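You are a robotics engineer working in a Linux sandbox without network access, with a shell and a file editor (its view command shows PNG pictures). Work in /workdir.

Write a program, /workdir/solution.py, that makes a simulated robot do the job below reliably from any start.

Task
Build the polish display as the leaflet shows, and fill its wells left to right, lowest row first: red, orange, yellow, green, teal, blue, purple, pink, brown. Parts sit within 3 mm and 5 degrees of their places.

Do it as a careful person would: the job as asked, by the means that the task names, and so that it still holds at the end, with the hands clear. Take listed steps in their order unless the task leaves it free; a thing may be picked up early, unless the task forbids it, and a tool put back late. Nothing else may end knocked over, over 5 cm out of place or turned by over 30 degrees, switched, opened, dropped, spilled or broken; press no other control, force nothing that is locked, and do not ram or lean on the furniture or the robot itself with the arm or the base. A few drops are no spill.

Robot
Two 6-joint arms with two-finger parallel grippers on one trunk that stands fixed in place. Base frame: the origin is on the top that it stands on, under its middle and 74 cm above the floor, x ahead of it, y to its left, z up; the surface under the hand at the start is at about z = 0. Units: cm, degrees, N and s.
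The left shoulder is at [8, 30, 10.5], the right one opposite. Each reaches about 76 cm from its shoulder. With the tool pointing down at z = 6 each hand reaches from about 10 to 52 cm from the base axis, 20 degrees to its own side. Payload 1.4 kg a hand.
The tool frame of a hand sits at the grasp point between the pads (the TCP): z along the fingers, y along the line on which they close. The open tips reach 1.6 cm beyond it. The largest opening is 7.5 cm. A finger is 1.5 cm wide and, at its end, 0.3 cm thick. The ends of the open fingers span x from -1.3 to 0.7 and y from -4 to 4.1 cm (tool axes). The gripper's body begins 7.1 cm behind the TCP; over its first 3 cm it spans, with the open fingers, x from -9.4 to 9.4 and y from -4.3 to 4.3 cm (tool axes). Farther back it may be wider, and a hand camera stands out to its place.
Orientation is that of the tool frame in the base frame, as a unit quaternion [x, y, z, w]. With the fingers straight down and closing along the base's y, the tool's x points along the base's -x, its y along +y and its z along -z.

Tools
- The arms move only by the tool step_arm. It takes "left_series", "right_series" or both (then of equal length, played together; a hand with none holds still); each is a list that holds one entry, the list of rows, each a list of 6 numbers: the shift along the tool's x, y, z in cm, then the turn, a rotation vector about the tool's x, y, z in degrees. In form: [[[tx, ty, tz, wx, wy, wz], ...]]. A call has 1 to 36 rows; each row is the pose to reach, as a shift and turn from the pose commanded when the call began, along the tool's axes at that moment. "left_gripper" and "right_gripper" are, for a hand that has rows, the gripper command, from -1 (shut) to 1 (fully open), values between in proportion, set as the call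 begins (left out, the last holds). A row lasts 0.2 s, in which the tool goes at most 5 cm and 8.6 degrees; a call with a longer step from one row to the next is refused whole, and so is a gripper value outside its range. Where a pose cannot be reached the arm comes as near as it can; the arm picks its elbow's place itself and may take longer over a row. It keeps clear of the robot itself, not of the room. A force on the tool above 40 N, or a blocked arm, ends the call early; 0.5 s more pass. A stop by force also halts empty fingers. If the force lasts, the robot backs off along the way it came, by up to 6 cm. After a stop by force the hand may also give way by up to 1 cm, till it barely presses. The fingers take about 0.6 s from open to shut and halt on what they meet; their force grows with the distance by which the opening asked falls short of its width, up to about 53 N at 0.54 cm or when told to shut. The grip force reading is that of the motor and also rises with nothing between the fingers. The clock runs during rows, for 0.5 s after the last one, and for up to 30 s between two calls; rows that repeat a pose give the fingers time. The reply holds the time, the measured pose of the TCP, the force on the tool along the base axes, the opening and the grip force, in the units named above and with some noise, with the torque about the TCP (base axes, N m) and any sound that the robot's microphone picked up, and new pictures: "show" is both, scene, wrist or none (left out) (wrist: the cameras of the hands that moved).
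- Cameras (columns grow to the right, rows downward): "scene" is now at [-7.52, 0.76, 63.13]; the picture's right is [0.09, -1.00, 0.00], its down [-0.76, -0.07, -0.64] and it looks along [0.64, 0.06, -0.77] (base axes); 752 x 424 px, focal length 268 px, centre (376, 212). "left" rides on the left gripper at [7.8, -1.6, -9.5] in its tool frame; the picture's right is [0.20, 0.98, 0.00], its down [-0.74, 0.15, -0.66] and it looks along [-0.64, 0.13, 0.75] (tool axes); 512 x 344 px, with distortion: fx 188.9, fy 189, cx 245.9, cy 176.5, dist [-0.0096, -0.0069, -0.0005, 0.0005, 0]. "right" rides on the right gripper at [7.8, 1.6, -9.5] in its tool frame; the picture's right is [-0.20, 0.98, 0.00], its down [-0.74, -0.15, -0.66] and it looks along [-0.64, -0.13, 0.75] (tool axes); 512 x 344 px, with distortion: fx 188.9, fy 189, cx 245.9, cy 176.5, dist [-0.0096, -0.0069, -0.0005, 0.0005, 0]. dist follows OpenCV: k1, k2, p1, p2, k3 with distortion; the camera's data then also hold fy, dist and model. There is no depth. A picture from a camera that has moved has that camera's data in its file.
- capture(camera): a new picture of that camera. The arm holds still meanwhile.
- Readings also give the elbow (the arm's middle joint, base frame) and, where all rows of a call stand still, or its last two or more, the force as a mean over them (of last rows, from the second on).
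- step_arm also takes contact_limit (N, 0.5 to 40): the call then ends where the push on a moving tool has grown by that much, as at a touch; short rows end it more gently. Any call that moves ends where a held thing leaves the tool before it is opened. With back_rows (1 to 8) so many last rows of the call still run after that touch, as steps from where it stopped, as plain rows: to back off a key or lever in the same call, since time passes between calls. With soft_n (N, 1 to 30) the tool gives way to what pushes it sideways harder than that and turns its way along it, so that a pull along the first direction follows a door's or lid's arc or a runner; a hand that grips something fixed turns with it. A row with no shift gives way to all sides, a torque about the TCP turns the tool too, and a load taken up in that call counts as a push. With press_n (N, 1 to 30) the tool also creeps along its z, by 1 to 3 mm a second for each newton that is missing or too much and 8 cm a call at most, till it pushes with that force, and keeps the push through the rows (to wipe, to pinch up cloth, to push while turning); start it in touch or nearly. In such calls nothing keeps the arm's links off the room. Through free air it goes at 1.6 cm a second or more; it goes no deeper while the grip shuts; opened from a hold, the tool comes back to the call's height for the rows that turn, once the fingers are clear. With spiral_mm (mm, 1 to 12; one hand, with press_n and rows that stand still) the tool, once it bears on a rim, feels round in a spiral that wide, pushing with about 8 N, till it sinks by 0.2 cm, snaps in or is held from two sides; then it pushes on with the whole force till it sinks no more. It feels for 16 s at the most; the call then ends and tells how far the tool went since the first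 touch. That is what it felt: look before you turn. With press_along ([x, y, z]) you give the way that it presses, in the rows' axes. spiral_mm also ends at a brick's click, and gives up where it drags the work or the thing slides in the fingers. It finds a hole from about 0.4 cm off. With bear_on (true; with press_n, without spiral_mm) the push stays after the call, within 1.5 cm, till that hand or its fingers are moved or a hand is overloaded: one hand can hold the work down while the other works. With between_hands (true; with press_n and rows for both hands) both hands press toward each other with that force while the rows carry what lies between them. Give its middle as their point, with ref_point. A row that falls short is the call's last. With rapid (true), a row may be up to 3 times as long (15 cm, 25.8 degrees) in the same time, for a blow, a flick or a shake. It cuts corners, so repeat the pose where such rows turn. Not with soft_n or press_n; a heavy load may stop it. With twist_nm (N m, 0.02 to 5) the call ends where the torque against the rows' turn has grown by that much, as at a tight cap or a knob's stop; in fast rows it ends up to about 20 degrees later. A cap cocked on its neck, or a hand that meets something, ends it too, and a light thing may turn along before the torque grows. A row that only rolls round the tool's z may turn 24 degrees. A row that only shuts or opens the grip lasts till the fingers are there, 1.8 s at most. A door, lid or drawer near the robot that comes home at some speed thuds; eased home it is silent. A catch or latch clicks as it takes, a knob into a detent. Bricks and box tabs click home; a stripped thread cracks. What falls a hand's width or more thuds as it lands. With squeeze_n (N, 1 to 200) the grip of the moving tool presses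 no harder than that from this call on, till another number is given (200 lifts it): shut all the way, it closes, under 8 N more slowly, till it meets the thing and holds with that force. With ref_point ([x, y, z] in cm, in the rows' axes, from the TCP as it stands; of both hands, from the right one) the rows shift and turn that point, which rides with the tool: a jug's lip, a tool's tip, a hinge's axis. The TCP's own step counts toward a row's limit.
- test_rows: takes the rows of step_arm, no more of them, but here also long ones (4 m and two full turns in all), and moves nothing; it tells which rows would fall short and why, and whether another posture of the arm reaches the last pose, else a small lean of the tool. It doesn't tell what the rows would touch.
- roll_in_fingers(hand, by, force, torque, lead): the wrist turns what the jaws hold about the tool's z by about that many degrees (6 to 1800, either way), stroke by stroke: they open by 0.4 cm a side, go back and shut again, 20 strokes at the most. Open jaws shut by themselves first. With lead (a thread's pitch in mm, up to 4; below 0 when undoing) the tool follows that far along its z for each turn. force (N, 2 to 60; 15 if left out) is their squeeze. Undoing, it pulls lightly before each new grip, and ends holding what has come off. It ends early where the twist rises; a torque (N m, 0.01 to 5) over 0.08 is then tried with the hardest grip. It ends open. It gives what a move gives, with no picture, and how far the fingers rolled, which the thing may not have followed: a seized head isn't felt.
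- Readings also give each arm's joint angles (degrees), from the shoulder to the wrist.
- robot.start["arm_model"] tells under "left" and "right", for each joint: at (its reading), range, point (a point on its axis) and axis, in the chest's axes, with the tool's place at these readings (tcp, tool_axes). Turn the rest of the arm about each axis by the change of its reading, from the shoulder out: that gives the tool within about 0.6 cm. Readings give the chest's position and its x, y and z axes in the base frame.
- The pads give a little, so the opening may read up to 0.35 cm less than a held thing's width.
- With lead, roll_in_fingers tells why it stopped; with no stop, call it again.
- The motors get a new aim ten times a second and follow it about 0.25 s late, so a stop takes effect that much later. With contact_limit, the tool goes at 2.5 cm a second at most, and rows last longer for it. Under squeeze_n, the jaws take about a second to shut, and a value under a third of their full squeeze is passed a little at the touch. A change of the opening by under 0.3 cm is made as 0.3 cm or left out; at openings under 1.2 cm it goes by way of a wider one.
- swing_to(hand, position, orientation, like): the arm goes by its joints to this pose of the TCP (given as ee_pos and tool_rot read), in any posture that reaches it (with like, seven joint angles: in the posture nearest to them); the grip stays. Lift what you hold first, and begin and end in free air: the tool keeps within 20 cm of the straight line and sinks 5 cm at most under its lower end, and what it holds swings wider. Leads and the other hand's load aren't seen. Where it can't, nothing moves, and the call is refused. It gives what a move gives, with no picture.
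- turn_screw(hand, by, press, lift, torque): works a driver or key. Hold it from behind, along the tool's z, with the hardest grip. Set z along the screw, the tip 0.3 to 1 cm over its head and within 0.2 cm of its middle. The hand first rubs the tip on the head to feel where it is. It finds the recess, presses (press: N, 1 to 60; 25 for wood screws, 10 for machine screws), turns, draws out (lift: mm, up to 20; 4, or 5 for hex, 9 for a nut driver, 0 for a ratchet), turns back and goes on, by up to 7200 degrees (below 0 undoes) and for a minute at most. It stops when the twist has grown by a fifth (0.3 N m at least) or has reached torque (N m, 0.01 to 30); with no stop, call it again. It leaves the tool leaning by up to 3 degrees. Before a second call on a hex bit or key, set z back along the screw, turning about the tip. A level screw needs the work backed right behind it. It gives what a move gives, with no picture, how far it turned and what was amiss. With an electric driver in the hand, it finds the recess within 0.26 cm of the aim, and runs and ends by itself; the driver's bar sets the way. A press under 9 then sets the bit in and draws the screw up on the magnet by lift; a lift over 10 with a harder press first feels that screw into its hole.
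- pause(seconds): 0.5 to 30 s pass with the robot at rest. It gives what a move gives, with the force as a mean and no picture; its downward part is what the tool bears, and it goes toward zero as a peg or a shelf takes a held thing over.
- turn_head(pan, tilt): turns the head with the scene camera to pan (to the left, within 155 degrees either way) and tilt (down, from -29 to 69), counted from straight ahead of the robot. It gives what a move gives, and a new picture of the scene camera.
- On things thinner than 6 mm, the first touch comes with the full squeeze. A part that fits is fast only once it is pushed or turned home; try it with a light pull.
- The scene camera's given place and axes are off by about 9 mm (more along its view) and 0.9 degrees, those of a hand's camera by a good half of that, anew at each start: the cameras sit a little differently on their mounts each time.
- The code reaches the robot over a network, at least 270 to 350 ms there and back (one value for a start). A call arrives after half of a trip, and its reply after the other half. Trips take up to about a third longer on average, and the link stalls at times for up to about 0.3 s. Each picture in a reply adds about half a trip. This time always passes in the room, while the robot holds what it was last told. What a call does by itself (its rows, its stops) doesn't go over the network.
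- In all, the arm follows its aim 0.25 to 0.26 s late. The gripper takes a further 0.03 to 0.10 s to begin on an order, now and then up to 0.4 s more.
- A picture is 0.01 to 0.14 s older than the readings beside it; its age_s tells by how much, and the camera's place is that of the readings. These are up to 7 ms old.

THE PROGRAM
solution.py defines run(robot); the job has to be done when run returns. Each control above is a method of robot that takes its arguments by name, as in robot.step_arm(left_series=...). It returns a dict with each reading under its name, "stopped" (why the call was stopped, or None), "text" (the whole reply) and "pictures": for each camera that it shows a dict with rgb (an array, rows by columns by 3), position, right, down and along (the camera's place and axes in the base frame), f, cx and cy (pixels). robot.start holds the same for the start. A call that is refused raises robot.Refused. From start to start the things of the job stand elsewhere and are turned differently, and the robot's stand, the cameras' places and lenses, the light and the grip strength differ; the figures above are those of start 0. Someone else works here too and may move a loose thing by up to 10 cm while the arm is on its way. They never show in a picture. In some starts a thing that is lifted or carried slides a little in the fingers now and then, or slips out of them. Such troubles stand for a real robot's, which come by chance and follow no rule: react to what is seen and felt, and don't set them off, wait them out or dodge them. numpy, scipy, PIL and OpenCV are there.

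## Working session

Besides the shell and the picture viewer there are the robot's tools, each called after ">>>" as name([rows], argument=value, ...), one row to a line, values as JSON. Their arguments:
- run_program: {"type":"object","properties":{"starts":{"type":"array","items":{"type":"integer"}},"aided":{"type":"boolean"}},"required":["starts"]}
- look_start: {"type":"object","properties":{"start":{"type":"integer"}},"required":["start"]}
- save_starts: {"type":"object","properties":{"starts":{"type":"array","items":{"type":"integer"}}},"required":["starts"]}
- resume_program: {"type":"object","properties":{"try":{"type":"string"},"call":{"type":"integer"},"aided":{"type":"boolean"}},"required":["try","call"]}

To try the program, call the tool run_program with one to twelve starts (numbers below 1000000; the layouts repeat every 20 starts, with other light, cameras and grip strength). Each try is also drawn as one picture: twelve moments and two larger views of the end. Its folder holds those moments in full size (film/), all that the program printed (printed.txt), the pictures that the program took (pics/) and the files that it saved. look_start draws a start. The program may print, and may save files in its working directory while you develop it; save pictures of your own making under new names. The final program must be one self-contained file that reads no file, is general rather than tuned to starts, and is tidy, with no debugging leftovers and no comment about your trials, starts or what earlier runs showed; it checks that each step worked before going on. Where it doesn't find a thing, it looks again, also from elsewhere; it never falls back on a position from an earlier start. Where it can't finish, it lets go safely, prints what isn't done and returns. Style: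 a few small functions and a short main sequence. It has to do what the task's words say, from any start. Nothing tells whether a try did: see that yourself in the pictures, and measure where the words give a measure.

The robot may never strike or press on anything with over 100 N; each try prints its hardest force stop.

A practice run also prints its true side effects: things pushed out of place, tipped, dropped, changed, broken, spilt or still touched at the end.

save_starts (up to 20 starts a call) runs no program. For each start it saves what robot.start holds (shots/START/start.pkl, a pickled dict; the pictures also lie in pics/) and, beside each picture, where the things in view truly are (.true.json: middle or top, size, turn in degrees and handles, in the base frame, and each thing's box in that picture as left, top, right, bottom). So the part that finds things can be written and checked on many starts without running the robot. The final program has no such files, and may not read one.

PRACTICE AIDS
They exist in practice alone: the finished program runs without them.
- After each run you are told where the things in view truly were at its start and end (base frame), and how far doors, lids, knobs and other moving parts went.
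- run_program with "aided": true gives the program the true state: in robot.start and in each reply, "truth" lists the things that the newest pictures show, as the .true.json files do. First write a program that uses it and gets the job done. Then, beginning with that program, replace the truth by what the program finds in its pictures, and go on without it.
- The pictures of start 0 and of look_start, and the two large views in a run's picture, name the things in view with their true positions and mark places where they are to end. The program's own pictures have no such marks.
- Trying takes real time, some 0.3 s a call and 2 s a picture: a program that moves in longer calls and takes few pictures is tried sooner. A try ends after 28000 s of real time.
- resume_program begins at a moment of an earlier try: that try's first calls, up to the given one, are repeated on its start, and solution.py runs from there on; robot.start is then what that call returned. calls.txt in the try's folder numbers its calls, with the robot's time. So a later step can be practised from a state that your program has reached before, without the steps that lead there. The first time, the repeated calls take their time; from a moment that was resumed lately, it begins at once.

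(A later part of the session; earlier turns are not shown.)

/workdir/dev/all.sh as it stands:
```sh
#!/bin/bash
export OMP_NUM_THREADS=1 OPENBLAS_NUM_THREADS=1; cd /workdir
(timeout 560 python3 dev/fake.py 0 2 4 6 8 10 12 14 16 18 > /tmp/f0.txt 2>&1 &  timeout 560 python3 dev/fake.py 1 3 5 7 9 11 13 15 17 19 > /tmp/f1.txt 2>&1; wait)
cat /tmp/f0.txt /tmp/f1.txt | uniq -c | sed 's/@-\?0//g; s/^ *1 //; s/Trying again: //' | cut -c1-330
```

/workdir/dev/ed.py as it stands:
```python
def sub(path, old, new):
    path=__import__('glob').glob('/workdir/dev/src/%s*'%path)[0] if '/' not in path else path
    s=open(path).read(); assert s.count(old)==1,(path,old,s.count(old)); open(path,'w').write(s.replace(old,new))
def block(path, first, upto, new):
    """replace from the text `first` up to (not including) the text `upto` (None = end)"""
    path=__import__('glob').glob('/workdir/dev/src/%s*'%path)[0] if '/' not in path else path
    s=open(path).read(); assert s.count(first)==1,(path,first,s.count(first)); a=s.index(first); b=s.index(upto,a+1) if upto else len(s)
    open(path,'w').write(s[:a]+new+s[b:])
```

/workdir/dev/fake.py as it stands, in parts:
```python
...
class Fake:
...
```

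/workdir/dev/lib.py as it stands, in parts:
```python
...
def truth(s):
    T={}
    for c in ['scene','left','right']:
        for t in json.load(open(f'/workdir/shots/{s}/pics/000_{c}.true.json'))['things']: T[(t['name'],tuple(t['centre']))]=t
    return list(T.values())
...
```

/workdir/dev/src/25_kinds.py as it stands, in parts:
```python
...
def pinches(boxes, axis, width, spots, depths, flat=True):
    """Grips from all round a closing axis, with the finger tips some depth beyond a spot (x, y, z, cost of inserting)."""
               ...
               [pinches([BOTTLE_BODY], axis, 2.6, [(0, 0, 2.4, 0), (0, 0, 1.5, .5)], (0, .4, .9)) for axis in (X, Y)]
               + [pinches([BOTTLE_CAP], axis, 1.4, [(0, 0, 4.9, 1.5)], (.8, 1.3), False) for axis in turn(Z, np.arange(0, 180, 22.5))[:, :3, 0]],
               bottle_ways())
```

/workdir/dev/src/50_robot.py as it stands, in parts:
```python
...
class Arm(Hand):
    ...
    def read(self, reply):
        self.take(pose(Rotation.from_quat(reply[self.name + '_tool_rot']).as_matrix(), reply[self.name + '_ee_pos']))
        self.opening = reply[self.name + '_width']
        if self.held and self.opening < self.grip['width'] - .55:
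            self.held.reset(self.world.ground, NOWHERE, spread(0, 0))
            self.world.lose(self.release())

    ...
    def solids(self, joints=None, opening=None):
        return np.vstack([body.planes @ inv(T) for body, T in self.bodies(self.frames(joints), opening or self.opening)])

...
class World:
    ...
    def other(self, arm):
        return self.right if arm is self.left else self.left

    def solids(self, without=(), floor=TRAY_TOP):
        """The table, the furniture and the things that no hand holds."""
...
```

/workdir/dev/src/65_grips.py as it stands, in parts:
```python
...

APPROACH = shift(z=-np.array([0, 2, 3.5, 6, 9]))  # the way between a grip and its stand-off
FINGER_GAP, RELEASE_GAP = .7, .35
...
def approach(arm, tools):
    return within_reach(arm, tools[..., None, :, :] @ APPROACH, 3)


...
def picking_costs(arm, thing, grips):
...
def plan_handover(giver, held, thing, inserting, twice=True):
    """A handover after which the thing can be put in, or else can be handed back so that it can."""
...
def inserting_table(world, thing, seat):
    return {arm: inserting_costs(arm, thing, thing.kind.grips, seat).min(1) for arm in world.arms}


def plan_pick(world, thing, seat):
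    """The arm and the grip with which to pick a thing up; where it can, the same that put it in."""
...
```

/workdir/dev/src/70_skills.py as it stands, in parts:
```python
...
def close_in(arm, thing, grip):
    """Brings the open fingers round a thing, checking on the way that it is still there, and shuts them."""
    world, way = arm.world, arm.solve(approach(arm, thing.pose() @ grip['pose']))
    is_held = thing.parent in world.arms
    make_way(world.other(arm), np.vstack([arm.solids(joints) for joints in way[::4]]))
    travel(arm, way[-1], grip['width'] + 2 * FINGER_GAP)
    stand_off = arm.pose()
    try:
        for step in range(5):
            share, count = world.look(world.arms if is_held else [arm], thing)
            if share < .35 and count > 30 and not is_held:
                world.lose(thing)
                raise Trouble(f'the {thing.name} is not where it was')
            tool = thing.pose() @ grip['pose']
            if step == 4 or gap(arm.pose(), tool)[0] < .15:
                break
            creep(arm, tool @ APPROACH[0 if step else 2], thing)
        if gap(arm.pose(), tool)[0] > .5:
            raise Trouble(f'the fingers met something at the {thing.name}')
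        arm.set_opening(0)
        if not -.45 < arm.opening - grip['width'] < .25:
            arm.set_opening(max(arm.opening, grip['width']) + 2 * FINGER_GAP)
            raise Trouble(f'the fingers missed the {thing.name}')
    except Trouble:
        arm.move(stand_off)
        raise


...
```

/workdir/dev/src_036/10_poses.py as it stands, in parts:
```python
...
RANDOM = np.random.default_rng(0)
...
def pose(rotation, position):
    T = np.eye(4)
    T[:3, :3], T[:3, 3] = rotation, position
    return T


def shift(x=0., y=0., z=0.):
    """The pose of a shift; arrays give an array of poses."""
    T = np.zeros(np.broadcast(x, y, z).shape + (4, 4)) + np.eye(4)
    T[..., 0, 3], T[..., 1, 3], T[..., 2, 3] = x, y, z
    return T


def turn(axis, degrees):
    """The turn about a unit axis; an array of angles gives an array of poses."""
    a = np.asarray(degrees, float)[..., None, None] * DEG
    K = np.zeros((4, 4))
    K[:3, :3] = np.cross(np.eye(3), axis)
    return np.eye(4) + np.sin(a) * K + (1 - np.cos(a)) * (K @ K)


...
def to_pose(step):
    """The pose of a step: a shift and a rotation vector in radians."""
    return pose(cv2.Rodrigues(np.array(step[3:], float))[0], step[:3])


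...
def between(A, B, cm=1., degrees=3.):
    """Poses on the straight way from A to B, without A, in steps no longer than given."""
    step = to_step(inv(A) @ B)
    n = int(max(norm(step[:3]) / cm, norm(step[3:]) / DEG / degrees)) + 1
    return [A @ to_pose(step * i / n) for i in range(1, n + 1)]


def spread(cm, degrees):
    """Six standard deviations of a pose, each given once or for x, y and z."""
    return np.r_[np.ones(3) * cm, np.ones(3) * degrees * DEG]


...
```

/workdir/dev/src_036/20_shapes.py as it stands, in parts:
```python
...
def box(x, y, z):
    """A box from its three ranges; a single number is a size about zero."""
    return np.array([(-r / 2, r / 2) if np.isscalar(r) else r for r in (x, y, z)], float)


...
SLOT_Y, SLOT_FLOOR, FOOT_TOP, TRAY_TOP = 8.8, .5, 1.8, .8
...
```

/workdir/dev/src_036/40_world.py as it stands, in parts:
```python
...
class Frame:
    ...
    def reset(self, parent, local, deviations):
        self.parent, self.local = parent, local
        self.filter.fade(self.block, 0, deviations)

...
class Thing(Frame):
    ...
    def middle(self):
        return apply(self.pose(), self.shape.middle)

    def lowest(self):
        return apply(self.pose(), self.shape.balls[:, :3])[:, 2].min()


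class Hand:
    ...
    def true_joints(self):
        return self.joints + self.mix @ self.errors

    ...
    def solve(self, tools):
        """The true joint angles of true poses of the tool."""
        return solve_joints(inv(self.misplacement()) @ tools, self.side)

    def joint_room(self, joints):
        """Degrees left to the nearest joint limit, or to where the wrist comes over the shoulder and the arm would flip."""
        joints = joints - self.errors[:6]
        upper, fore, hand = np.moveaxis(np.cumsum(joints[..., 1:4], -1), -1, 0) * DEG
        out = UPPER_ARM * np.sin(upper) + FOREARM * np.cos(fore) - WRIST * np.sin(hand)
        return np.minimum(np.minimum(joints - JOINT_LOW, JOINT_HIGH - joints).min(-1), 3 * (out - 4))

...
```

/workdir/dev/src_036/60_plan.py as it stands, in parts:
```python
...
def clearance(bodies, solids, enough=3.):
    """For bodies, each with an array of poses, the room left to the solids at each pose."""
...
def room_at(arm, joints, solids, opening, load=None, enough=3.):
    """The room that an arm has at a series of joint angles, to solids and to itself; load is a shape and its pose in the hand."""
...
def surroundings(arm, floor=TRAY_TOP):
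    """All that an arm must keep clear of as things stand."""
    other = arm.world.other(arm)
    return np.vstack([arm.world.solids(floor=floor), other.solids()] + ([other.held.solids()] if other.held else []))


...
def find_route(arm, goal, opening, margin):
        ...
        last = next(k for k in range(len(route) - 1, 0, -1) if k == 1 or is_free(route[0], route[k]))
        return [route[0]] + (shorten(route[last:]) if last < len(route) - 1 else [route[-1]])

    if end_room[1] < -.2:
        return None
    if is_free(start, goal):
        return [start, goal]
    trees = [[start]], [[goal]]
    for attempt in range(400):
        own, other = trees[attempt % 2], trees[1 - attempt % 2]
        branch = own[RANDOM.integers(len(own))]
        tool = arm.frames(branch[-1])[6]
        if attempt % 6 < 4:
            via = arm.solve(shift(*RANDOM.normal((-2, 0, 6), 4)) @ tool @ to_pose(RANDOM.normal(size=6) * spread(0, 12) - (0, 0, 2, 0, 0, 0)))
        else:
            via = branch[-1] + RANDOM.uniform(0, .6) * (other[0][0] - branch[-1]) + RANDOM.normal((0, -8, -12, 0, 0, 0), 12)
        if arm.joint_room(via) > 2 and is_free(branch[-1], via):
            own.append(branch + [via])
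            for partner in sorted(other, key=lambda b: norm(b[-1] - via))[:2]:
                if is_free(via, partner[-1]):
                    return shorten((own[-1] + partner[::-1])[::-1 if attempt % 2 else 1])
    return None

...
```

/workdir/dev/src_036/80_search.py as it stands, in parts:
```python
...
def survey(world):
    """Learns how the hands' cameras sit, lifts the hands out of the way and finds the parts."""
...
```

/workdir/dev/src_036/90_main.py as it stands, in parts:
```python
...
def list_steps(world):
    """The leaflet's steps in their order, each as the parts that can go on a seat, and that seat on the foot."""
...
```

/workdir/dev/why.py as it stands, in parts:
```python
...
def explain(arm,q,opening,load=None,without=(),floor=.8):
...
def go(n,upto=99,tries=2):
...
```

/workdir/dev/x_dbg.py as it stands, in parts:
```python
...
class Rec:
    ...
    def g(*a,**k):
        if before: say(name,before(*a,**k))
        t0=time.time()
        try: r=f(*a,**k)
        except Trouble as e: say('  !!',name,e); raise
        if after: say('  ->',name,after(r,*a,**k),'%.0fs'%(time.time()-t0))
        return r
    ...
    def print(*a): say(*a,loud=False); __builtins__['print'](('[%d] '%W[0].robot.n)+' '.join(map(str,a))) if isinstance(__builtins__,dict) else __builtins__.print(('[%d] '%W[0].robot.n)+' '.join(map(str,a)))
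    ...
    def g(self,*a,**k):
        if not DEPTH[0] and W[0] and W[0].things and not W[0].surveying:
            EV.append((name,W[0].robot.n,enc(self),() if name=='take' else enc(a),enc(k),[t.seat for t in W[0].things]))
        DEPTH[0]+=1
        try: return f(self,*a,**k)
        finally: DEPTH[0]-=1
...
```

```bash
cd /workdir && time dev/all.sh
```

```text
no free way for the right arm.
0 19s 394 calls 188 pics sid:L0.8/45 sid:L0.8/45 she:R4.2/15 she:R4.2/30@1 she:L4.2/15 rai:L1.6/0 red:Rc1.4/30 ora:R2.6/15 yel:R2.6/30@-1 gre:R2.6/30@-1 tea:L2.6/15 blu:R2.6/15 pur:R2.6/60>Lc1.4/45 pin:L2.6/45@1 bro:L2.6/45 hea:L1.6/15>R1.6/75@-6
2 17s 392 calls 194 pics sid:L0.8/45 sid:L0.8/45 she:R4.2/15 she:R4.2/30@1 she:L4.2/0@3>R1.6/90@7>L4.2/30@-1 rai:L1.6/15 red:R2.6/60 ora:R2.6/30 yel:R2.6/30 gre:R2.6/30 tea:L2.6/30 blu:R2.6/45 pur:Rc1.4/45 pin:Lc1.4/60@1 bro:Rc1.4/45 hea:L1.6/30>R1.6/60@-6
missing brown bottle
4 19s 385 calls 188 pics sid:L0.8/45 sid:L0.8/45 she:R4.2/15 she:R4.2/15 she:L4.2/30@1 rai:L1.6/15 red:R2.6/30 ora:R2.6/30 yel:R2.6/15 gre:R2.6/45 tea:L2.6/30 blu:R2.6/15 pur:R2.6/120>Lc1.4/45@1 pin:Lc1.4/60@1 bro:L2.6/45@1 hea:L1.6/15>R1.6/75@-6
missing brown bottle
      2 no free way for the right arm.
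6 25s 400 calls 188 pics sid:L0.8/45 sid:L0.8/45 she:R4.2/15 she:R4.2/15 she:L4.2/15 rai:L1.6/15 red:R2.6/30 ora:L2.6/45@1 yel:R2.6/60>Lc1.4/45 gre:R2.6/30@1 tea:L2.6/30 blu:R2.6/15 pur:Lc1.4/60@1 pin:Lc1.4/45@1 bro:L2.6/45@1 hea:L1.6/15>R1.6/75@-6
8 23s 413 calls 194 pics sid:L0.8/45 sid:L0.8/45 she:R4.2/15 she:R4.2/30@1 she:L4.2/15 rai:L1.6/0 red:R2.6/60>Lc1.4/45 ora:R2.6/90>Lc1.4/0 yel:R2.6/15 gre:Rc1.4/45 tea:R2.6/30 blu:R2.6/30 pur:R2.6/75 pin:L2.6/45 bro:L2.6/45@-1 hea:L1.6/15>R1.6/75@-6
10 21s 410 calls 200 pics sid:L0.8/45 sid:L0.8/45 she:L4.2/15 she:L4.2/15 she:L4.2/15 rai:L1.6/0 red:L2.6/30 ora:L2.6/30@1 yel:R2.6/75>Lc1.4/0 gre:L2.6/135>Rc1.4/75@-1 tea:L2.6/30 blu:L2.6/45 pur:Rc1.4/30>L2.6/75@1 pin:L2.6/45@1 bro:L2.6/45@-1 hea:L1.6/30>R1.6/90@-6
12 26s 456 calls 224 pics sid:L0.8/45 sid:L0.8/45 she:R4.2/15 she:R4.2/15 she:L4.2/0>R1.6/90@-7>L4.2/15 rai:L1.6/0 red:R2.6/30 ora:R2.6/90>L2.6/30@1 yel:Rc1.4/60>L2.6/165>R2.6/30@-1 gre:R2.6/30@1 tea:L2.6/15 blu:R2.6/15 pur:R2.6/75>L2.6/30@1 pin:L2.6/45@1 bro:R2.6/105>L2.6/30@1 hea:L1.6/15>R1.6/75@-6
14 21s 394 calls 194 pics sid:L0.8/45 sid:L0.8/45 she:R4.2/15 she:R4.2/30@1 she:L4.2/15 rai:L1.6/0 red:R2.6/30 ora:R2.6/30@-1 yel:R2.6/30 gre:Rc1.4/45 tea:L2.6/45 blu:R2.6/30 pur:R2.6/135>L2.6/30@1 pin:R2.6/105>L2.6/30@-1 bro:L2.6/45 hea:L1.6/30>R1.6/60@-6
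      5 no grip fits the green bottle.
16 14s 215 calls 99 pics sid:L0.8/45 sid:L0.8/45 she:R4.2/15 she:R4.2/15 she:L4.2/15 rai:L1.6/15 red:R2.6/30 ora:Rc1.4/60 yel:R2.6/15 FAIL no grip fits the green bottle
      5 no grip fits the red bottle.
18 10s 138 calls 66 pics sid:L0.8/45 sid:L0.8/45 she:R4.2/15 she:R4.2/30@1 she:L4.2/15 rai:L1.6/0 FAIL no grip fits the red bottle
1 17s 397 calls 194 pics sid:L0.8/45 sid:L0.8/45 she:R4.2/30@1 she:L4.2/15 she:L4.2/15 rai:L1.6/0 red:R2.6/105>Lc1.4/0 ora:R2.6/30 yel:R2.6/15 gre:R2.6/105>L2.6/30 tea:L2.6/30 blu:R2.6/45 pur:Lc1.4/60@1 pin:L2.6/45@1 bro:L2.6/45@1 hea:L1.6/30>R1.6/75@-6
      4 that grip no longer fits the blue bottle.
3 23s 413 calls 198 pics sid:L0.8/45 sid:L0.8/45 she:R4.2/30@1 she:L4.2/15 she:L4.2/30@1 rai:L1.6/0 red:L2.6/30@1 ora:R2.6/30 yel:R2.6/30 gre:Rc1.4/30>L2.6/75 tea:L2.6/45 blu:R2.6/30@-1 pur:R2.6/90>L2.6/30@1 pin:L2.6/45@1 bro:L2.6/45 hea:L1.6/30>R1.6/60@-6
that grip no longer fits the shelf.
      4 that grip no longer fits the purple bottle.
5 23s 417 calls 193 pics sid:L0.8/45 sid:L0.8/45 she:R4.2/0 she:R4.2/15 she:L4.2/30@2 rai:L1.6/0 red:R2.6/30 ora:R2.6/15 yel:R2.6/120>L2.6/15 gre:R2.6/75 tea:L2.6/30 blu:R2.6/30 pur:Rc1.4/45 pin:Rc1.4/45 bro:Lc1.4/60@1 hea:L1.6/30>R1.6/75@-6
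7 20s 394 calls 188 pics sid:L0.8/45 sid:L0.8/45 she:R4.2/30@1 she:R4.2/30@-1 she:L4.2/15 rai:L1.6/0 red:L2.6/45 ora:R2.6/30 yel:R2.6/105>Lc1.4/0 gre:Rc1.4/45 tea:L2.6/30@1 blu:R2.6/45 pur:Lc1.4/60@1 pin:L2.6/45@1 bro:L2.6/45@-1 hea:L1.6/30>R1.6/60@-6
9 20s 384 calls 188 pics sid:L0.8/45 sid:L0.8/45 she:R4.2/30@1 she:L4.2/15 she:L4.2/30@1 rai:L1.6/0 red:R2.6/45>Lc1.4/75 ora:R2.6/30 yel:R2.6/30 gre:Rc1.4/45 tea:L2.6/30 blu:L2.6/45@1 pur:Lc1.4/60@1 pin:L2.6/45@1 bro:L2.6/45@1 hea:L1.6/30>R1.6/60@-6
      4 that grip no longer fits the red bottle.
11 24s 401 calls 192 pics sid:L0.8/45 sid:L0.8/45 she:R4.2/30@1 she:R4.2/30@1 she:L4.2/15 rai:L1.6/0 red:Lc1.4/45@1 ora:R2.6/30 yel:R2.6/30 gre:R2.6/45>Lc1.4/75 tea:R2.6/45 blu:R2.6/45@-1 pur:L2.6/45@1 pin:L2.6/45 bro:L2.6/45 hea:L1.6/30>R1.6/75@-6
      5 no grip fits the yellow bottle.
13 16s 187 calls 88 pics sid:L0.8/45 sid:L0.8/45 she:R4.2/30@1 she:R4.2/30@1 she:L4.2/30@1 rai:L1.6/0 red:L2.6/45@1 ora:R2.6/30 FAIL no grip fits the yellow bottle
15 22s 395 calls 188 pics sid:L0.8/45 sid:L0.8/45 she:R4.2/15 she:R4.2/15 she:L4.2/15 rai:L1.6/15 red:R2.6/30 ora:R2.6/15 yel:R2.6/15 gre:R2.6/30 tea:R2.6/90>L2.6/30@-1 blu:R2.6/15 pur:Rc1.4/45 pin:L2.6/45@1 bro:L2.6/45 hea:L1.6/15>R1.6/75@-6
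17 20s 392 calls 188 pics sid:L0.8/45 sid:L0.8/45 she:R4.2/30@1 she:L4.2/15 she:L4.2/30@1 rai:L1.6/15 red:L2.6/45@1 ora:R2.6/30 yel:R2.6/75>Lc1.4/30 gre:Rc1.4/45 tea:L2.6/30@1 blu:R2.6/45@-1 pur:Lc1.4/60@-1 pin:L2.6/45@1 bro:L2.6/45 hea:L1.6/30>R1.6/75@-6
      3 that grip no longer fits the red bottle.
19 25s 407 calls 197 pics sid:L0.8/45 sid:L0.8/45 she:R4.2/30@-1 she:R4.2/30@1 she:L4.2/30@1 rai:L1.6/0 red:R2.6/30 ora:R2.6/30 yel:R2.6/30 gre:Rc1.4/45 tea:R2.6/105>L2.6/30@1 blu:R2.6/30 pur:R2.6/90>Lc1.4/45@1 pin:L2.6/45@1 bro:L2.6/45@1 hea:L1.6/15>R1.6/75@-6
real	3m35.479s
user	6m53.905s
sys	0m0.801s
```

```bash
cd /workdir && cat dev/why.py; cat dev/lib.py | head -40; python3 - <<'E'
exec(open('/workdir/dev/lib.py').read())
for n in range(20):
    T=truth(n)
    print(n,[ (t['name'].split()[1],t['centre'],t['yaw'],t['tilt']) for t in T if 'gel' in t['name'] and t['tilt']>45], [t['centre'][:2] for t in T if 'foot' in t['name']])
print([t for t in truth(13) if t['tilt']>45][0])
E
```

```text
import sys
ARGS=sys.argv[1:]; __name__='x'
exec(open('/workdir/dev/fake.py').read())
BN=['f+','f-','palm','cam','base','upper','fore','j5','wrist','load']
def explain(arm,q,opening,load=None,without=(),floor=.8):
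    w=arm.world; fr=arm.frames(q[None]); B=arm.bodies(fr,opening)+([(load[0],fr[6]@load[1])] if load else []); o=w.other(arm)
    S={'table':w.solids(floor=floor)[:1],'furn':np.array(w.furniture),'other':o.solids(),'self0':LINK_BODIES[0].planes@inv(fr[0][0]),'self1':LINK_BODIES[1].planes@inv(fr[1][0])}
    S.update({t.name+str(i):t.solids() for i,t in enumerate(w.found()) if t is not arm.held and t not in without}); out=[]
    for bn,b in zip(BN,B):
        for sn,s in S.items():
            if bn=='base' or sn.startswith('self') and bn in('upper','fore'): continue
            out.append((round(float(clearance([b],s)[0]),2),bn,sn))
    return q.round(0),sorted(out)[:3]
_fr=find_route
def find_route(arm,goal,opening,margin):
    r=_fr(arm,goal,opening,margin)
    if r is None and margin<2: print(' from',explain(arm,arm.true_joints(),opening,load_of(arm)),'\n to',explain(arm,goal,opening,load_of(arm)),'\n other',arm.world.other(arm).true_joints().round(0))
    return r
def go(n,upto=99,tries=2):
    global LOG
    rb=Fake(n); w=World(rb); w.n=n; steps=list_steps(w); survey(w)
    for k,(things,seat) in enumerate(steps):
        LOG=[]
        while not any(t.seat is seat for t in things):
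            if k==upto or sum(t.misses for t in things)>=tries: print('stuck at',k,things[0].name,LOG); return w,things,seat
            t=min([t for t in things if t.seat is None],key=lambda t:(t.parent not in w.arms,t.middle()[1]))
            try: advance(w,t,seat)
            except Trouble as e: t.misses+=1; print(e)
    return w,None,None
if ARGS:
  for n in ARGS: print('==',n); go(int(n),tries=1)
import glob,pickle,json,sys,os,time
for _f in sorted(glob.glob('/workdir/dev/src/*.py')): exec(compile(open(_f).read(),_f,'exec'))
np.set_printoptions(precision=2,suppress=True,linewidth=170)
def start(s): return pickle.load(open(f'/workdir/shots/{s}/start.pkl','rb'))
def truth(s):
    T={}
    for c in ['scene','left','right']:
        for t in json.load(open(f'/workdir/shots/{s}/pics/000_{c}.true.json'))['things']: T[(t['name'],tuple(t['centre']))]=t
    return list(T.values())
def canvas(rgb,k=3,gamma=.7): return cv2.resize((255*(np.clip(rgb[...,::-1],0,255)/255.)**gamma).astype(np.uint8),None,fx=k,fy=k,interpolation=cv2.INTER_CUBIC)
def dots(im,px,k=3,col=(0,0,255),r=1):
    for p in px: cv2.circle(im,tuple(int(round(v*16)) for v in (p+.5)*k-.5),int(r*16),col,-1,cv2.LINE_AA,4)
def cam_pose(p): return pose(Rotation.from_matrix(np.c_[p['right'],p['down'],p['along']]).as_matrix(),p['position'])
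def tool_pose(r,side): return pose(Rotation.from_quat(r[side+'_tool_rot']).as_matrix(),r[side+'_ee_pos'])
def grid(ims,cols,out='/workdir/pics/a.png'):
    h=max(i.shape[0] for i in ims); w=max(i.shape[1] for i in ims)
    ims=[cv2.copyMakeBorder(i,0,h-i.shape[0],0,w-i.shape[1],0) for i in ims]
    while len(ims)%cols: ims.append(ims[0]*0)
    cv2.imwrite(out,np.vstack([np.hstack(ims[i:i+cols]) for i in range(0,len(ims),cols)]))
0 [('purple', [53.3, -38.4, 1.3], -118.0, 91)] [[34.3, 9.0]]
1 [('red', [55.1, -26.2, 1.3], 85.0, 91), ('green', [47.9, -32.3, 1.3], -159.0, 91)] [[37.9, 15.2]]
2 [('red', [54.9, -40.5, 1.3], 143.0, 90)] [[38.4, 5.7]]
3 [('purple', [34.3, -28.4, 1.3], -14.0, 91)] [[38.8, 16.1]]
4 [('purple', [55.6, -32.6, 1.3], -170.0, 90)] [[37.6, 4.8]]
5 [('yellow', [54.8, -29.5, 1.3], -97.0, 91), ('green', [47.7, -42.7, 1.3], 178.0, 91)] [[35.3, 1.4]]
6 [('yellow', [48.4, -17.7, 1.3], 39.0, 91)] [[31.2, 10.0]]
7 [('yellow', [55.2, -28.9, 1.2], -89.0, 92)] [[35.5, 14.3]]
8 [('red', [50.5, -17.1, 1.3], -166.0, 90), ('orange', [36.1, -36.5, 1.3], 131.0, 90), ('purple', [50.8, -30.9, 1.3], 175.0, 90)] [[32.5, 12.2]]
9 [('red', [54.8, -11.4, 1.3], -75.0, 91)] [[37.5, 15.7]]
10 [('yellow', [49.9, -22.8, 1.3], 12.0, 91), ('green', [55.4, -11.2, 1.2], -45.0, 92)] [[37.9, 22.7]]
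11 [('green', [55.6, -13.9, 1.3], 93.0, 91)] [[36.6, 14.2]]
12 [('orange', [27.8, -38.3, 1.2], -154.0, 92), ('yellow', [50.2, -17.7, 1.3], 64.0, 91), ('purple', [46.9, -38.3, 1.2], -112.0, 92), ('brown', [14.8, -22.8, 1.2], 156.0, 92)] [[31.1, 8.1]]
13 [('yellow', [56.4, -19.9, 1.3], -167.0, 90), ('green', [48.7, -32.8, 1.3], -178.0, 91)] [[37.4, 13.4]]
14 [('purple', [56.7, -12.8, 1.3], -113.0, 91), ('pink', [23.7, -31.4, 1.3], 79.0, 90)] [[36.0, 12.4]]
15 [('teal', [19.2, -17.5, 1.3], -30.0, 90)] [[34.6, 4.0]]
16 [('orange', [38.4, -38.6, 1.3], 32.0, 91), ('green', [55.6, -31.5, 1.3], -91.0, 91)] [[34.9, 8.1]]
17 [('yellow', [43.3, -32.8, 1.3], 159.0, 91)] [[38.2, 16.0]]
18 [('red', [55.9, -14.0, 1.3], -168.0, 90), ('orange', [28.2, -37.6, 1.3], 170.0, 91), ('yellow', [55.9, -27.6, 1.3], 170.0, 90), ('green', [40.5, -38.1, 1.3], -17.0, 91), ('purple', [45.8, -37.2, 1.3], 2.0, 91)] [[36.8, 10.7]]
19 [('teal', [18.2, -18.2, 1.2], 140.0, 92), ('purple', [36.4, -33.2, 1.2], -145.0, 92)] [[38.0, 12.4]]
{'name': 'square yellow gel bottle', 'centre': [56.4, -19.9, 1.3], 'size': [2.6, 2.6, 6.4], 'yaw': -167.0, 'tilt': 90, 'foot_top_z': [0.0, 2.6]}
```

```bash
cd /workdir && cat > dev/t53.py <<'E'
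import sys
A=sys.argv[1:]; sys.argv=sys.argv[:1]
exec(open('/workdir/dev/why.py').read())
_creep=creep
def creep(arm,tool,thing):
    try: _creep(arm,tool,thing)
    except Trouble:
        joints = arm.solve(np.array(between(arm.pose(), tool))); fl=min(TRAY_TOP, thing.lowest())
        room=room_at(arm, np.vstack([arm.true_joints(), joints]), surroundings(arm,fl), arm.opening)
        print('  creep',arm.name,thing.name,'jroom',arm.joint_room(joints).min().round(1),'room',room.round(2),explain(arm,joints[max(0,room.argmin()-1)],arm.opening,floor=fl),'other',arm.world.other(arm).true_joints().round(0)); raise
for n in A: print('==',n); go(int(n),tries=2)
E
export OMP_NUM_THREADS=1; (python3 dev/t53.py 3 5 0 > /tmp/a.txt & python3 dev/t53.py 11 19 6 > /tmp/b.txt; wait); cat /tmp/a.txt /tmp/b.txt
```

```text
== 3
  creep left blue bottle jroom 43.2 room [ 0.35 -0.2  -0.66 -0.02  0.62  1.26  1.19] (array([-42.,  33., -27., -42., -30., -35.]), [(-0.66, 'cam', 'shelf5'), (0.44, 'cam', 'side panel2'), (0.53, 'cam', 'shelf4')]) other [-20. -25. -15. -35.   0.  -0.]
that grip no longer fits the blue bottle
== 5
  creep left shelf jroom 25.2 room [ 1.02 -0.93 -0.3   0.33  0.97  1.61  1.65] (array([-14., -24.,  23., -14.,   4.,  16.]), [(0.69, 'cam', 'self0'), (2.41, 'cam', 'self1'), (3.0, 'cam', 'blue bottle13')]) other [ 46.  30. -45.   3.  10.  46.]
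that grip no longer fits the shelf
  creep right purple bottle jroom 28.8 room [ 2.59  2.15  1.5   0.85  0.2  -0.22  0.33] (array([-18., -25.,  42., -60.,  15.,  15.]), [(-0.22, 'cam', 'brown bottle16'), (1.36, 'f+', 'purple bottle14'), (1.36, 'f-', 'purple bottle14')]) other [-19. -20.  18. -34. -52. -56.]
that grip no longer fits the purple bottle
  creep right purple bottle jroom 28.8 room [ 2.59  2.15  1.5   0.85  0.2  -0.22  0.33] (array([-18., -25.,  42., -60.,  15.,  15.]), [(-0.22, 'cam', 'brown bottle16'), (1.36, 'f+', 'purple bottle14'), (1.36, 'f-', 'purple bottle14')]) other [-19. -20.  18. -34. -52. -56.]
that grip no longer fits the purple bottle
stuck at 12 purple bottle []
== 0
== 11
  creep left red bottle jroom 43.5 room [ 0.45 -0.2   0.41  1.06  1.71  1.72  1.19] (array([-47.,  31., -26., -40., -31., -36.]), [(-0.2, 'cam', 'shelf5'), (0.87, 'cam', 'side panel2'), (2.77, 'cam', 'shelf4')]) other [-20. -25. -15. -35.   0.  -0.]
that grip no longer fits the red bottle
  creep left red bottle jroom 43.5 room [ 0.45 -0.2   0.41  1.06  1.71  1.72  1.19] (array([-47.,  31., -26., -40., -31., -36.]), [(-0.2, 'cam', 'shelf5'), (0.87, 'cam', 'side panel2'), (2.77, 'cam', 'shelf4')]) other [-20. -25. -15. -35.   0.  -0.]
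that grip no longer fits the red bottle
stuck at 6 red bottle []
== 19
  creep left red bottle jroom 39.1 room [ 0.45 -0.2  -0.01  0.63  1.27  1.72  1.19] (array([-47.,  34., -30., -41., -29., -33.]), [(-0.2, 'cam', 'shelf5'), (0.45, 'cam', 'side panel2'), (1.31, 'cam', 'shelf4')]) other [-20. -25. -15. -35.   0.  -0.]
that grip no longer fits the red bottle
  creep left red bottle jroom 39.1 room [ 0.45 -0.2  -0.01  0.63  1.27  1.72  1.19] (array([-47.,  34., -30., -41., -29., -33.]), [(-0.2, 'cam', 'shelf5'), (0.45, 'cam', 'side panel2'), (1.31, 'cam', 'shelf4')]) other [-20. -25. -15. -35.   0.  -0.]
that grip no longer fits the red bottle
stuck at 6 red bottle []
== 6
missing brown bottle
 from (array([ 53.,  32., -46.,   2.,   9.,  37.]), [(0.94, 'f-', 'shelf4'), (0.95, 'f+', 'blue bottle13'), (0.95, 'f-', 'blue bottle13')]) 
 to (array([-20., -25., -15., -35.,   0.,   0.]), [(3.0, 'cam', 'blue bottle13'), (3.0, 'cam', 'brown bottle16'), (3.0, 'cam', 'foot1')]) 
 other [ 12. -14.  13. -15. -61. -79.]
no free way for the right arm
 from (array([ 53.,  32., -46.,   2.,   9.,  37.]), [(0.94, 'f-', 'shelf4'), (0.95, 'f+', 'blue bottle13'), (0.95, 'f-', 'blue bottle13')]) 
 to (array([-20., -25., -15., -35.,   0.,   0.]), [(3.0, 'cam', 'blue bottle13'), (3.0, 'cam', 'brown bottle16'), (3.0, 'cam', 'foot1')]) 
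 other [ 12. -14.  13. -15. -61. -79.]
no free way for the right arm
stuck at 12 purple bottle []
```

```bash
cd /workdir && python3 - <<'E'
exec(open('dev/ed.py').read())
sub('65',"APPROACH = shift(z=-np.array([0, 2, 3.5, 6, 9]))","APPROACH = shift(z=-np.array([0, .9, 1.8, 2.7, 3.5, 4.7, 6, 7.5, 9]))")
sub('65',"tools[..., None, :, :] @ APPROACH, 3)","tools[..., None, :, :] @ APPROACH, 5)")
sub('70',"APPROACH[0 if step else 2]","APPROACH[0 if step else 4]")
sub('60',"""            via = arm.solve(shift(*RANDOM.normal((-2, 0, 6), 4)) @ tool @ to_pose(RANDOM.normal(size=6) * spread(0, 12) - (0, 0, 2, 0, 0, 0)))
""","""            stride = RANDOM.choice((.2, .5, 1))
            step = RANDOM.normal(size=6) * spread(0, 12) - (0, 0, 2, 0, 0, 0)
            via = arm.solve(shift(*RANDOM.normal((-2, 0, 6), 4) * stride) @ tool @ to_pose(step * stride))
""")
sub('60',"for attempt in range(400):","for attempt in range(600):")
E
cat > dev/t54.py <<'E'
import sys
A=sys.argv[1:]; sys.argv=sys.argv[:1]
exec(open('/workdir/dev/why.py').read())
def setup(n,colour):
    rb=Fake(n); w=World(rb); w.n=n; steps=list_steps(w); survey(w)
    for things,seat in steps:
        t=next(t for t in things if t.seat is None)
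        if t.name.startswith(colour): return w,t,seat
        t.seat=seat; t.reset(w.foot,seat,spread(0,0))
for a in A:
    n,colour=a.split(':'); w,t,seat=setup(int(n),colour); m=t.middle(); out=[]; t0=time.time()
    for yaw in range(0,360,20):
        t.reset(w.ground,shift(*m)@turn(Z,yaw+3)@turn(Y,90)@shift(z=-3.2),spread(0,0))
        if clearance([(t.shape,t.pose()[None])],w.solids([t],floor=-9))[0]<.2: out.append('#'); continue
        try: arm,g=plan_pick(w,t,seat); out.append('%s%.1f'%(arm.name[0],g['width']))
        except Trouble: out.append('---')
    print(a,m.round(0),' '.join(out),'%.0fs'%(time.time()-t0),flush=True)
E
export OMP_NUM_THREADS=1; (python3 dev/t54.py 13:yellow 16:green 18:red 18:yellow 2:red > /tmp/a.txt & python3 dev/t54.py 14:purple 11:green 10:green 5:yellow 4:purple > /tmp/b.txt; wait); cat /tmp/a.txt /tmp/b.txt
```

```text
13:yellow [ 56. -20.   1.] r2.6 r2.6 r2.6 r2.6 r2.6 --- --- r2.6 r2.6 --- r2.6 r2.6 r2.6 r2.6 --- --- r2.6 r2.6 36s
16:green [ 56. -31.   1.] r2.6 r2.6 r2.6 r2.6 --- r2.6 r2.6 r2.6 r2.6 r2.6 r2.6 r2.6 r2.6 --- r2.6 r2.6 r2.6 r2.6 26s
18:red [ 56. -14.   1.] # # # # # # # # # # # # # # # # # # 0s
18:yellow [ 56. -28.   1.] r2.6 r2.6 r2.6 r2.6 r2.6 r2.6 r2.6 r2.6 r2.6 r2.6 r2.6 r2.6 r2.6 r2.6 --- r2.6 r2.6 r2.6 31s
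2:red [ 55. -40.   1.] r2.6 r2.6 r2.6 r2.6 --- r2.6 r2.6 r2.6 r2.6 r2.6 r2.6 r2.6 r2.6 --- r2.6 r2.6 r2.6 r2.6 25s
14:purple [ 57. -13.   1.] r2.6 r2.6 r2.6 r2.6 r2.6 # # --- r1.4 r1.4 r1.4 r2.6 # # # # # --- 9s
11:green [ 56. -14.   1.] r2.6 r2.6 r2.6 r2.6 r2.6 --- r2.6 l1.4 r2.6 r2.6 r2.6 --- r1.4 r1.4 --- r2.6 l2.6 r2.6 22s
10:green [ 55. -11.   1.] r2.6 r2.6 r2.6 r2.6 r2.6 --- l1.4 l1.4 r2.6 r2.6 r2.6 --- r2.6 r2.6 --- l2.6 l2.6 r2.6 18s
5:yellow [ 55. -30.   1.] r2.6 r2.6 r2.6 r2.6 r2.6 r2.6 r2.6 r2.6 r2.6 r2.6 r2.6 r2.6 r2.6 r2.6 r2.6 r2.6 r2.6 r2.6 31s
missing brown bottle
4:purple [ 56. -33.   1.] r2.6 r2.6 r2.6 r2.6 --- r2.6 r1.4 r2.6 r2.6 r2.6 r2.6 r2.6 r2.6 --- r2.6 r2.6 r2.6 r2.6 14s
```

```bash
cd /workdir && python3 - <<'E'
exec(open('dev/ed.py').read())
sub('25',"""for axis in turn(Z, np.arange(0, 180, 22.5))[:, :3, 0]],
""","""for axis in turn(Z, np.arange(0, 180, 22.5))[:, :3, 0]]
               + [pinches([box(1.4, 1.4, (0, 6.4))], Z, 6.4, [(0, 0, 3.2, np.inf)], (.5, .8))],
""")
E
export OMP_NUM_THREADS=1; (python3 dev/t54.py 13:yellow 16:green 18:yellow 2:red > /tmp/a.txt & python3 dev/t54.py 14:purple 11:green 10:green 4:purple > /tmp/b.txt; wait); cat /tmp/a.txt /tmp/b.txt
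```

```text
13:yellow [ 56. -20.   1.] r2.6 r2.6 r2.6 r2.6 r2.6 --- r6.4 r2.6 r2.6 --- r2.6 r2.6 r2.6 r2.6 --- r6.4 r2.6 r2.6 37s
16:green [ 56. -32.   1.] r2.6 r2.6 r2.6 r2.6 r6.4 r2.6 r2.6 r2.6 r2.6 r2.6 r2.6 r2.6 r2.6 r6.4 r6.4 r2.6 r2.6 r2.6 24s
18:yellow [ 56. -28.   1.] r2.6 r2.6 r2.6 r2.6 r6.4 r6.4 r2.6 r2.6 r2.6 r2.6 r2.6 r2.6 r2.6 r2.6 r6.4 r2.6 r2.6 r2.6 29s
2:red [ 55. -40.   1.] r2.6 r2.6 r2.6 r6.4 r6.4 r2.6 r2.6 r2.6 r2.6 r2.6 r2.6 r2.6 r2.6 r6.4 r6.4 r2.6 r2.6 r2.6 31s
14:purple [ 57. -13.   1.] r2.6 r2.6 r2.6 r2.6 r2.6 # # r6.4 r6.4 r1.4 r1.4 r2.6 # # # # # r6.4 11s
11:green [ 56. -14.   1.] r2.6 r2.6 r2.6 r2.6 r2.6 r6.4 r6.4 l1.4 r2.6 r2.6 r2.6 --- r6.4 r1.4 r6.4 r6.4 l2.6 r2.6 22s
10:green [ 55. -11.   1.] r2.6 r2.6 r2.6 r2.6 r2.6 r6.4 l1.4 l1.4 r2.6 r2.6 r2.6 r6.4 r2.6 r2.6 r6.4 l2.6 l2.6 r2.6 18s
missing brown bottle
4:purple [ 56. -33.   1.] r2.6 r2.6 r2.6 r2.6 r6.4 r2.6 r1.4 r2.6 r2.6 r2.6 r2.6 r2.6 r2.6 r6.4 r6.4 r2.6 r2.6 r2.6 15s
```

View /workdir/shots/18/pics/000_scene.png

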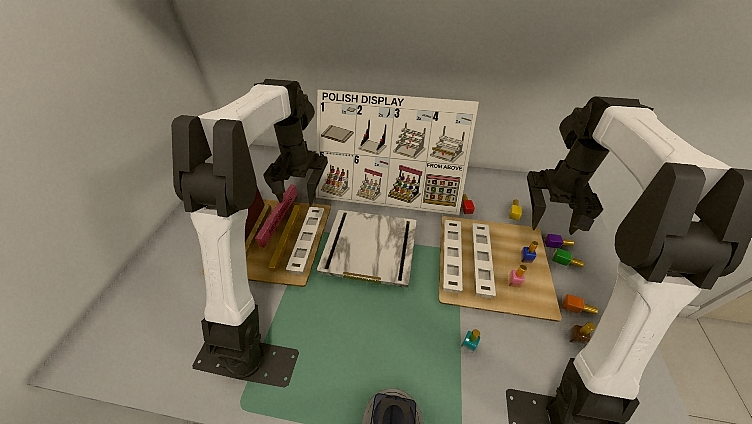

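```bash
cd /workdir && cat > dev/t55.py <<'E'
import sys
B=sys.argv[1:]; sys.argv=sys.argv[:1]
exec(open('/workdir/dev/t54.py').read())
def gname(g): G=g['pose']; return '%s%.1f/%d@(%.1f,%.1f,%.1f)'%('' if g['flat'] else 'c',g['width'],round(np.degrees(np.arccos(np.clip(-G[2,2],-1,1)))),*G[:3,3])
for a in B:
    n,colour,yaw=a.split(':'); w,t,seat=setup(int(n),colour); m=t.middle()
    t.reset(w.ground,shift(*m)@turn(Z,float(yaw))@turn(Y,90)@shift(z=-3.2),spread(0,0)); G=t.kind.grips; ins=inserting_table(w,t,seat)
    print('==',a,[np.isfinite(ins[x]).sum() for x in w.arms])
    for arm in w.arms:
        c=picking_costs(arm,t,G); ok=np.flatnonzero(np.isfinite(c))
        print(arm.name,len(ok),[(gname(G[i]),round(c[i],1),bool(plan_handover(arm,G[i],t,ins,False))) for i in ok[np.argsort(c[ok])][:6]])
    arm=w.right; tools=t.pose()@G['pose']; jr=arm.joint_room(arm.solve(tools)); k=np.flatnonzero((jr>0)&(tools[:,2,2]<-.3)&(G['flat']))
    for i in k[:40:2]: print('  ',gname(G[i]),'jr %.0f'%jr[i],explain(arm,arm.solve(tools[i]),G['width'][i]+1.4,floor=.1))
E
python3 dev/t55.py 13:yellow:103 13:yellow:183 2>&1 | cut -c1-220
```

```text
== 13:yellow:103 [np.int64(136), np.int64(152)]
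left 0 []
right 0 []
   6.4/90@(-0.5,0.9,3.2) jr 54 (array([  11.,   25.,   17., -102.,    2.,    1.]), [(-2.66, 'cam', 'table'), (-0.84, 'cam', 'blue bottle13'), (0.43, 'f+', 'table')])
   6.4/90@(-1.0,0.3,3.2) jr 12 (array([ 11.,  56., -60., -11.,   0.,   2.]), [(0.44, 'f+', 'leaflet0'), (0.56, 'f+', 'table'), (0.56, 'f-', 'table')])
   6.4/90@(-0.5,0.5,3.2) jr 71 (array([ 11.,  29.,  -1., -73.,   1.,   1.]), [(-1.28, 'cam', 'blue bottle13'), (0.21, 'f+', 'table'), (0.21, 'f-', 'table')])
   6.4/90@(-0.7,0.2,3.2) jr 12 (array([ 11.,  57., -60., -12.,   0.,   2.]), [(0.27, 'f+', 'table'), (0.27, 'f-', 'table'), (0.57, 'f+', 'leaflet0')])
== 13:yellow:183 [np.int64(136), np.int64(152)]
left 0 []
right 0 []
   2.6/75@(-1.5,0.0,2.8) jr 4 (array([ 11.,  60., -68.,  -7.,  -2.,  -8.]), [(0.7, 'f+', 'yellow bottle10'), (0.7, 'f-', 'yellow bottle10'), (1.04, 'f+', 'table')])
   2.6/45@(-1.1,0.0,3.5) jr 69 (array([ 13.,  29.,  -3., -71.,  -7.,  -7.]), [(-2.63, 'cam', 'blue bottle13'), (0.7, 'f+', 'yellow bottle10'), (0.7, 'f-', 'yellow bottle10')])
   2.6/75@(-1.1,0.0,2.7) jr 5 (array([ 11.,  60., -67.,  -8.,  -2.,  -8.]), [(0.66, 'f+', 'table'), (0.66, 'f-', 'table'), (0.7, 'f+', 'yellow bottle10')])
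   2.6/45@(-0.8,0.0,3.2) jr 69 (array([ 13.,  30.,  -3., -71.,  -7.,  -7.]), [(-2.91, 'cam', 'blue bottle13'), (0.49, 'f+', 'table'), (0.49, 'f-', 'table')])
   2.6/75@(-0.6,0.0,2.6) jr 5 (array([ 11.,  61., -67.,  -8.,  -2.,  -8.]), [(0.18, 'f+', 'table'), (0.18, 'f-', 'table'), (0.53, 'cam', 'blue bottle13')])
   2.6/45@(-0.5,0.0,2.9) jr 68 (array([ 13.,  31.,  -4., -71.,  -7.,  -7.]), [(-2.81, 'cam', 'blue bottle13'), (0.14, 'f+', 'table'), (0.14, 'f-', 'table')])
   2.6/60@(-1.3,0.0,2.3) jr 41 (array([ 12.,  41., -31., -40.,  -4.,  -8.]), [(-0.84, 'cam', 'blue bottle13'), (0.7, 'f+', 'yellow bottle10'), (0.7, 'f-', 'yellow bottle10')])
   2.6/30@(-0.8,0.0,2.8) jr 58 (array([ 14.,  27.,  13., -99.,  -9.,  -5.]), [(-2.41, 'cam', 'table'), (-1.91, 'cam', 'blue bottle13'), (0.68, 'f+', 'table')])
   2.6/45@(-0.8,0.0,2.3) jr 66 (array([ 13.,  31.,  -6., -70.,  -7.,  -7.]), [(-2.27, 'cam', 'blue bottle13'), (0.49, 'f+', 'table'), (0.49, 'f-', 'table')])
   2.6/60@(-0.6,0.0,1.8) jr 41 (array([ 12.,  43., -31., -41.,  -4.,  -8.]), [(-0.39, 'cam', 'blue bottle13'), (0.12, 'f+', 'table'), (0.12, 'f-', 'table')])
   2.6/30@(-0.3,0.0,2.1) jr 60 (array([ 14.,  29.,  11., -99.,  -9.,  -5.]), [(-2.86, 'cam', 'table'), (-1.13, 'cam', 'blue bottle13'), (0.23, 'f+', 'table')])
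   6.4/90@(-1.0,0.3,3.2) jr 1 (array([  1.,  65., -71.,   7.,  15., -88.]), [(0.07, 'cam', 'leaflet0'), (0.56, 'f+', 'table'), (0.56, 'f-', 'table')])
   6.4/90@(-0.6,0.4,3.2) jr 3 (array([ -3.,  67., -69.,   5.,  30., -83.]), [(0.21, 'f+', 'table'), (0.21, 'f-', 'table'), (0.7, 'f+', 'yellow bottle10')])
```

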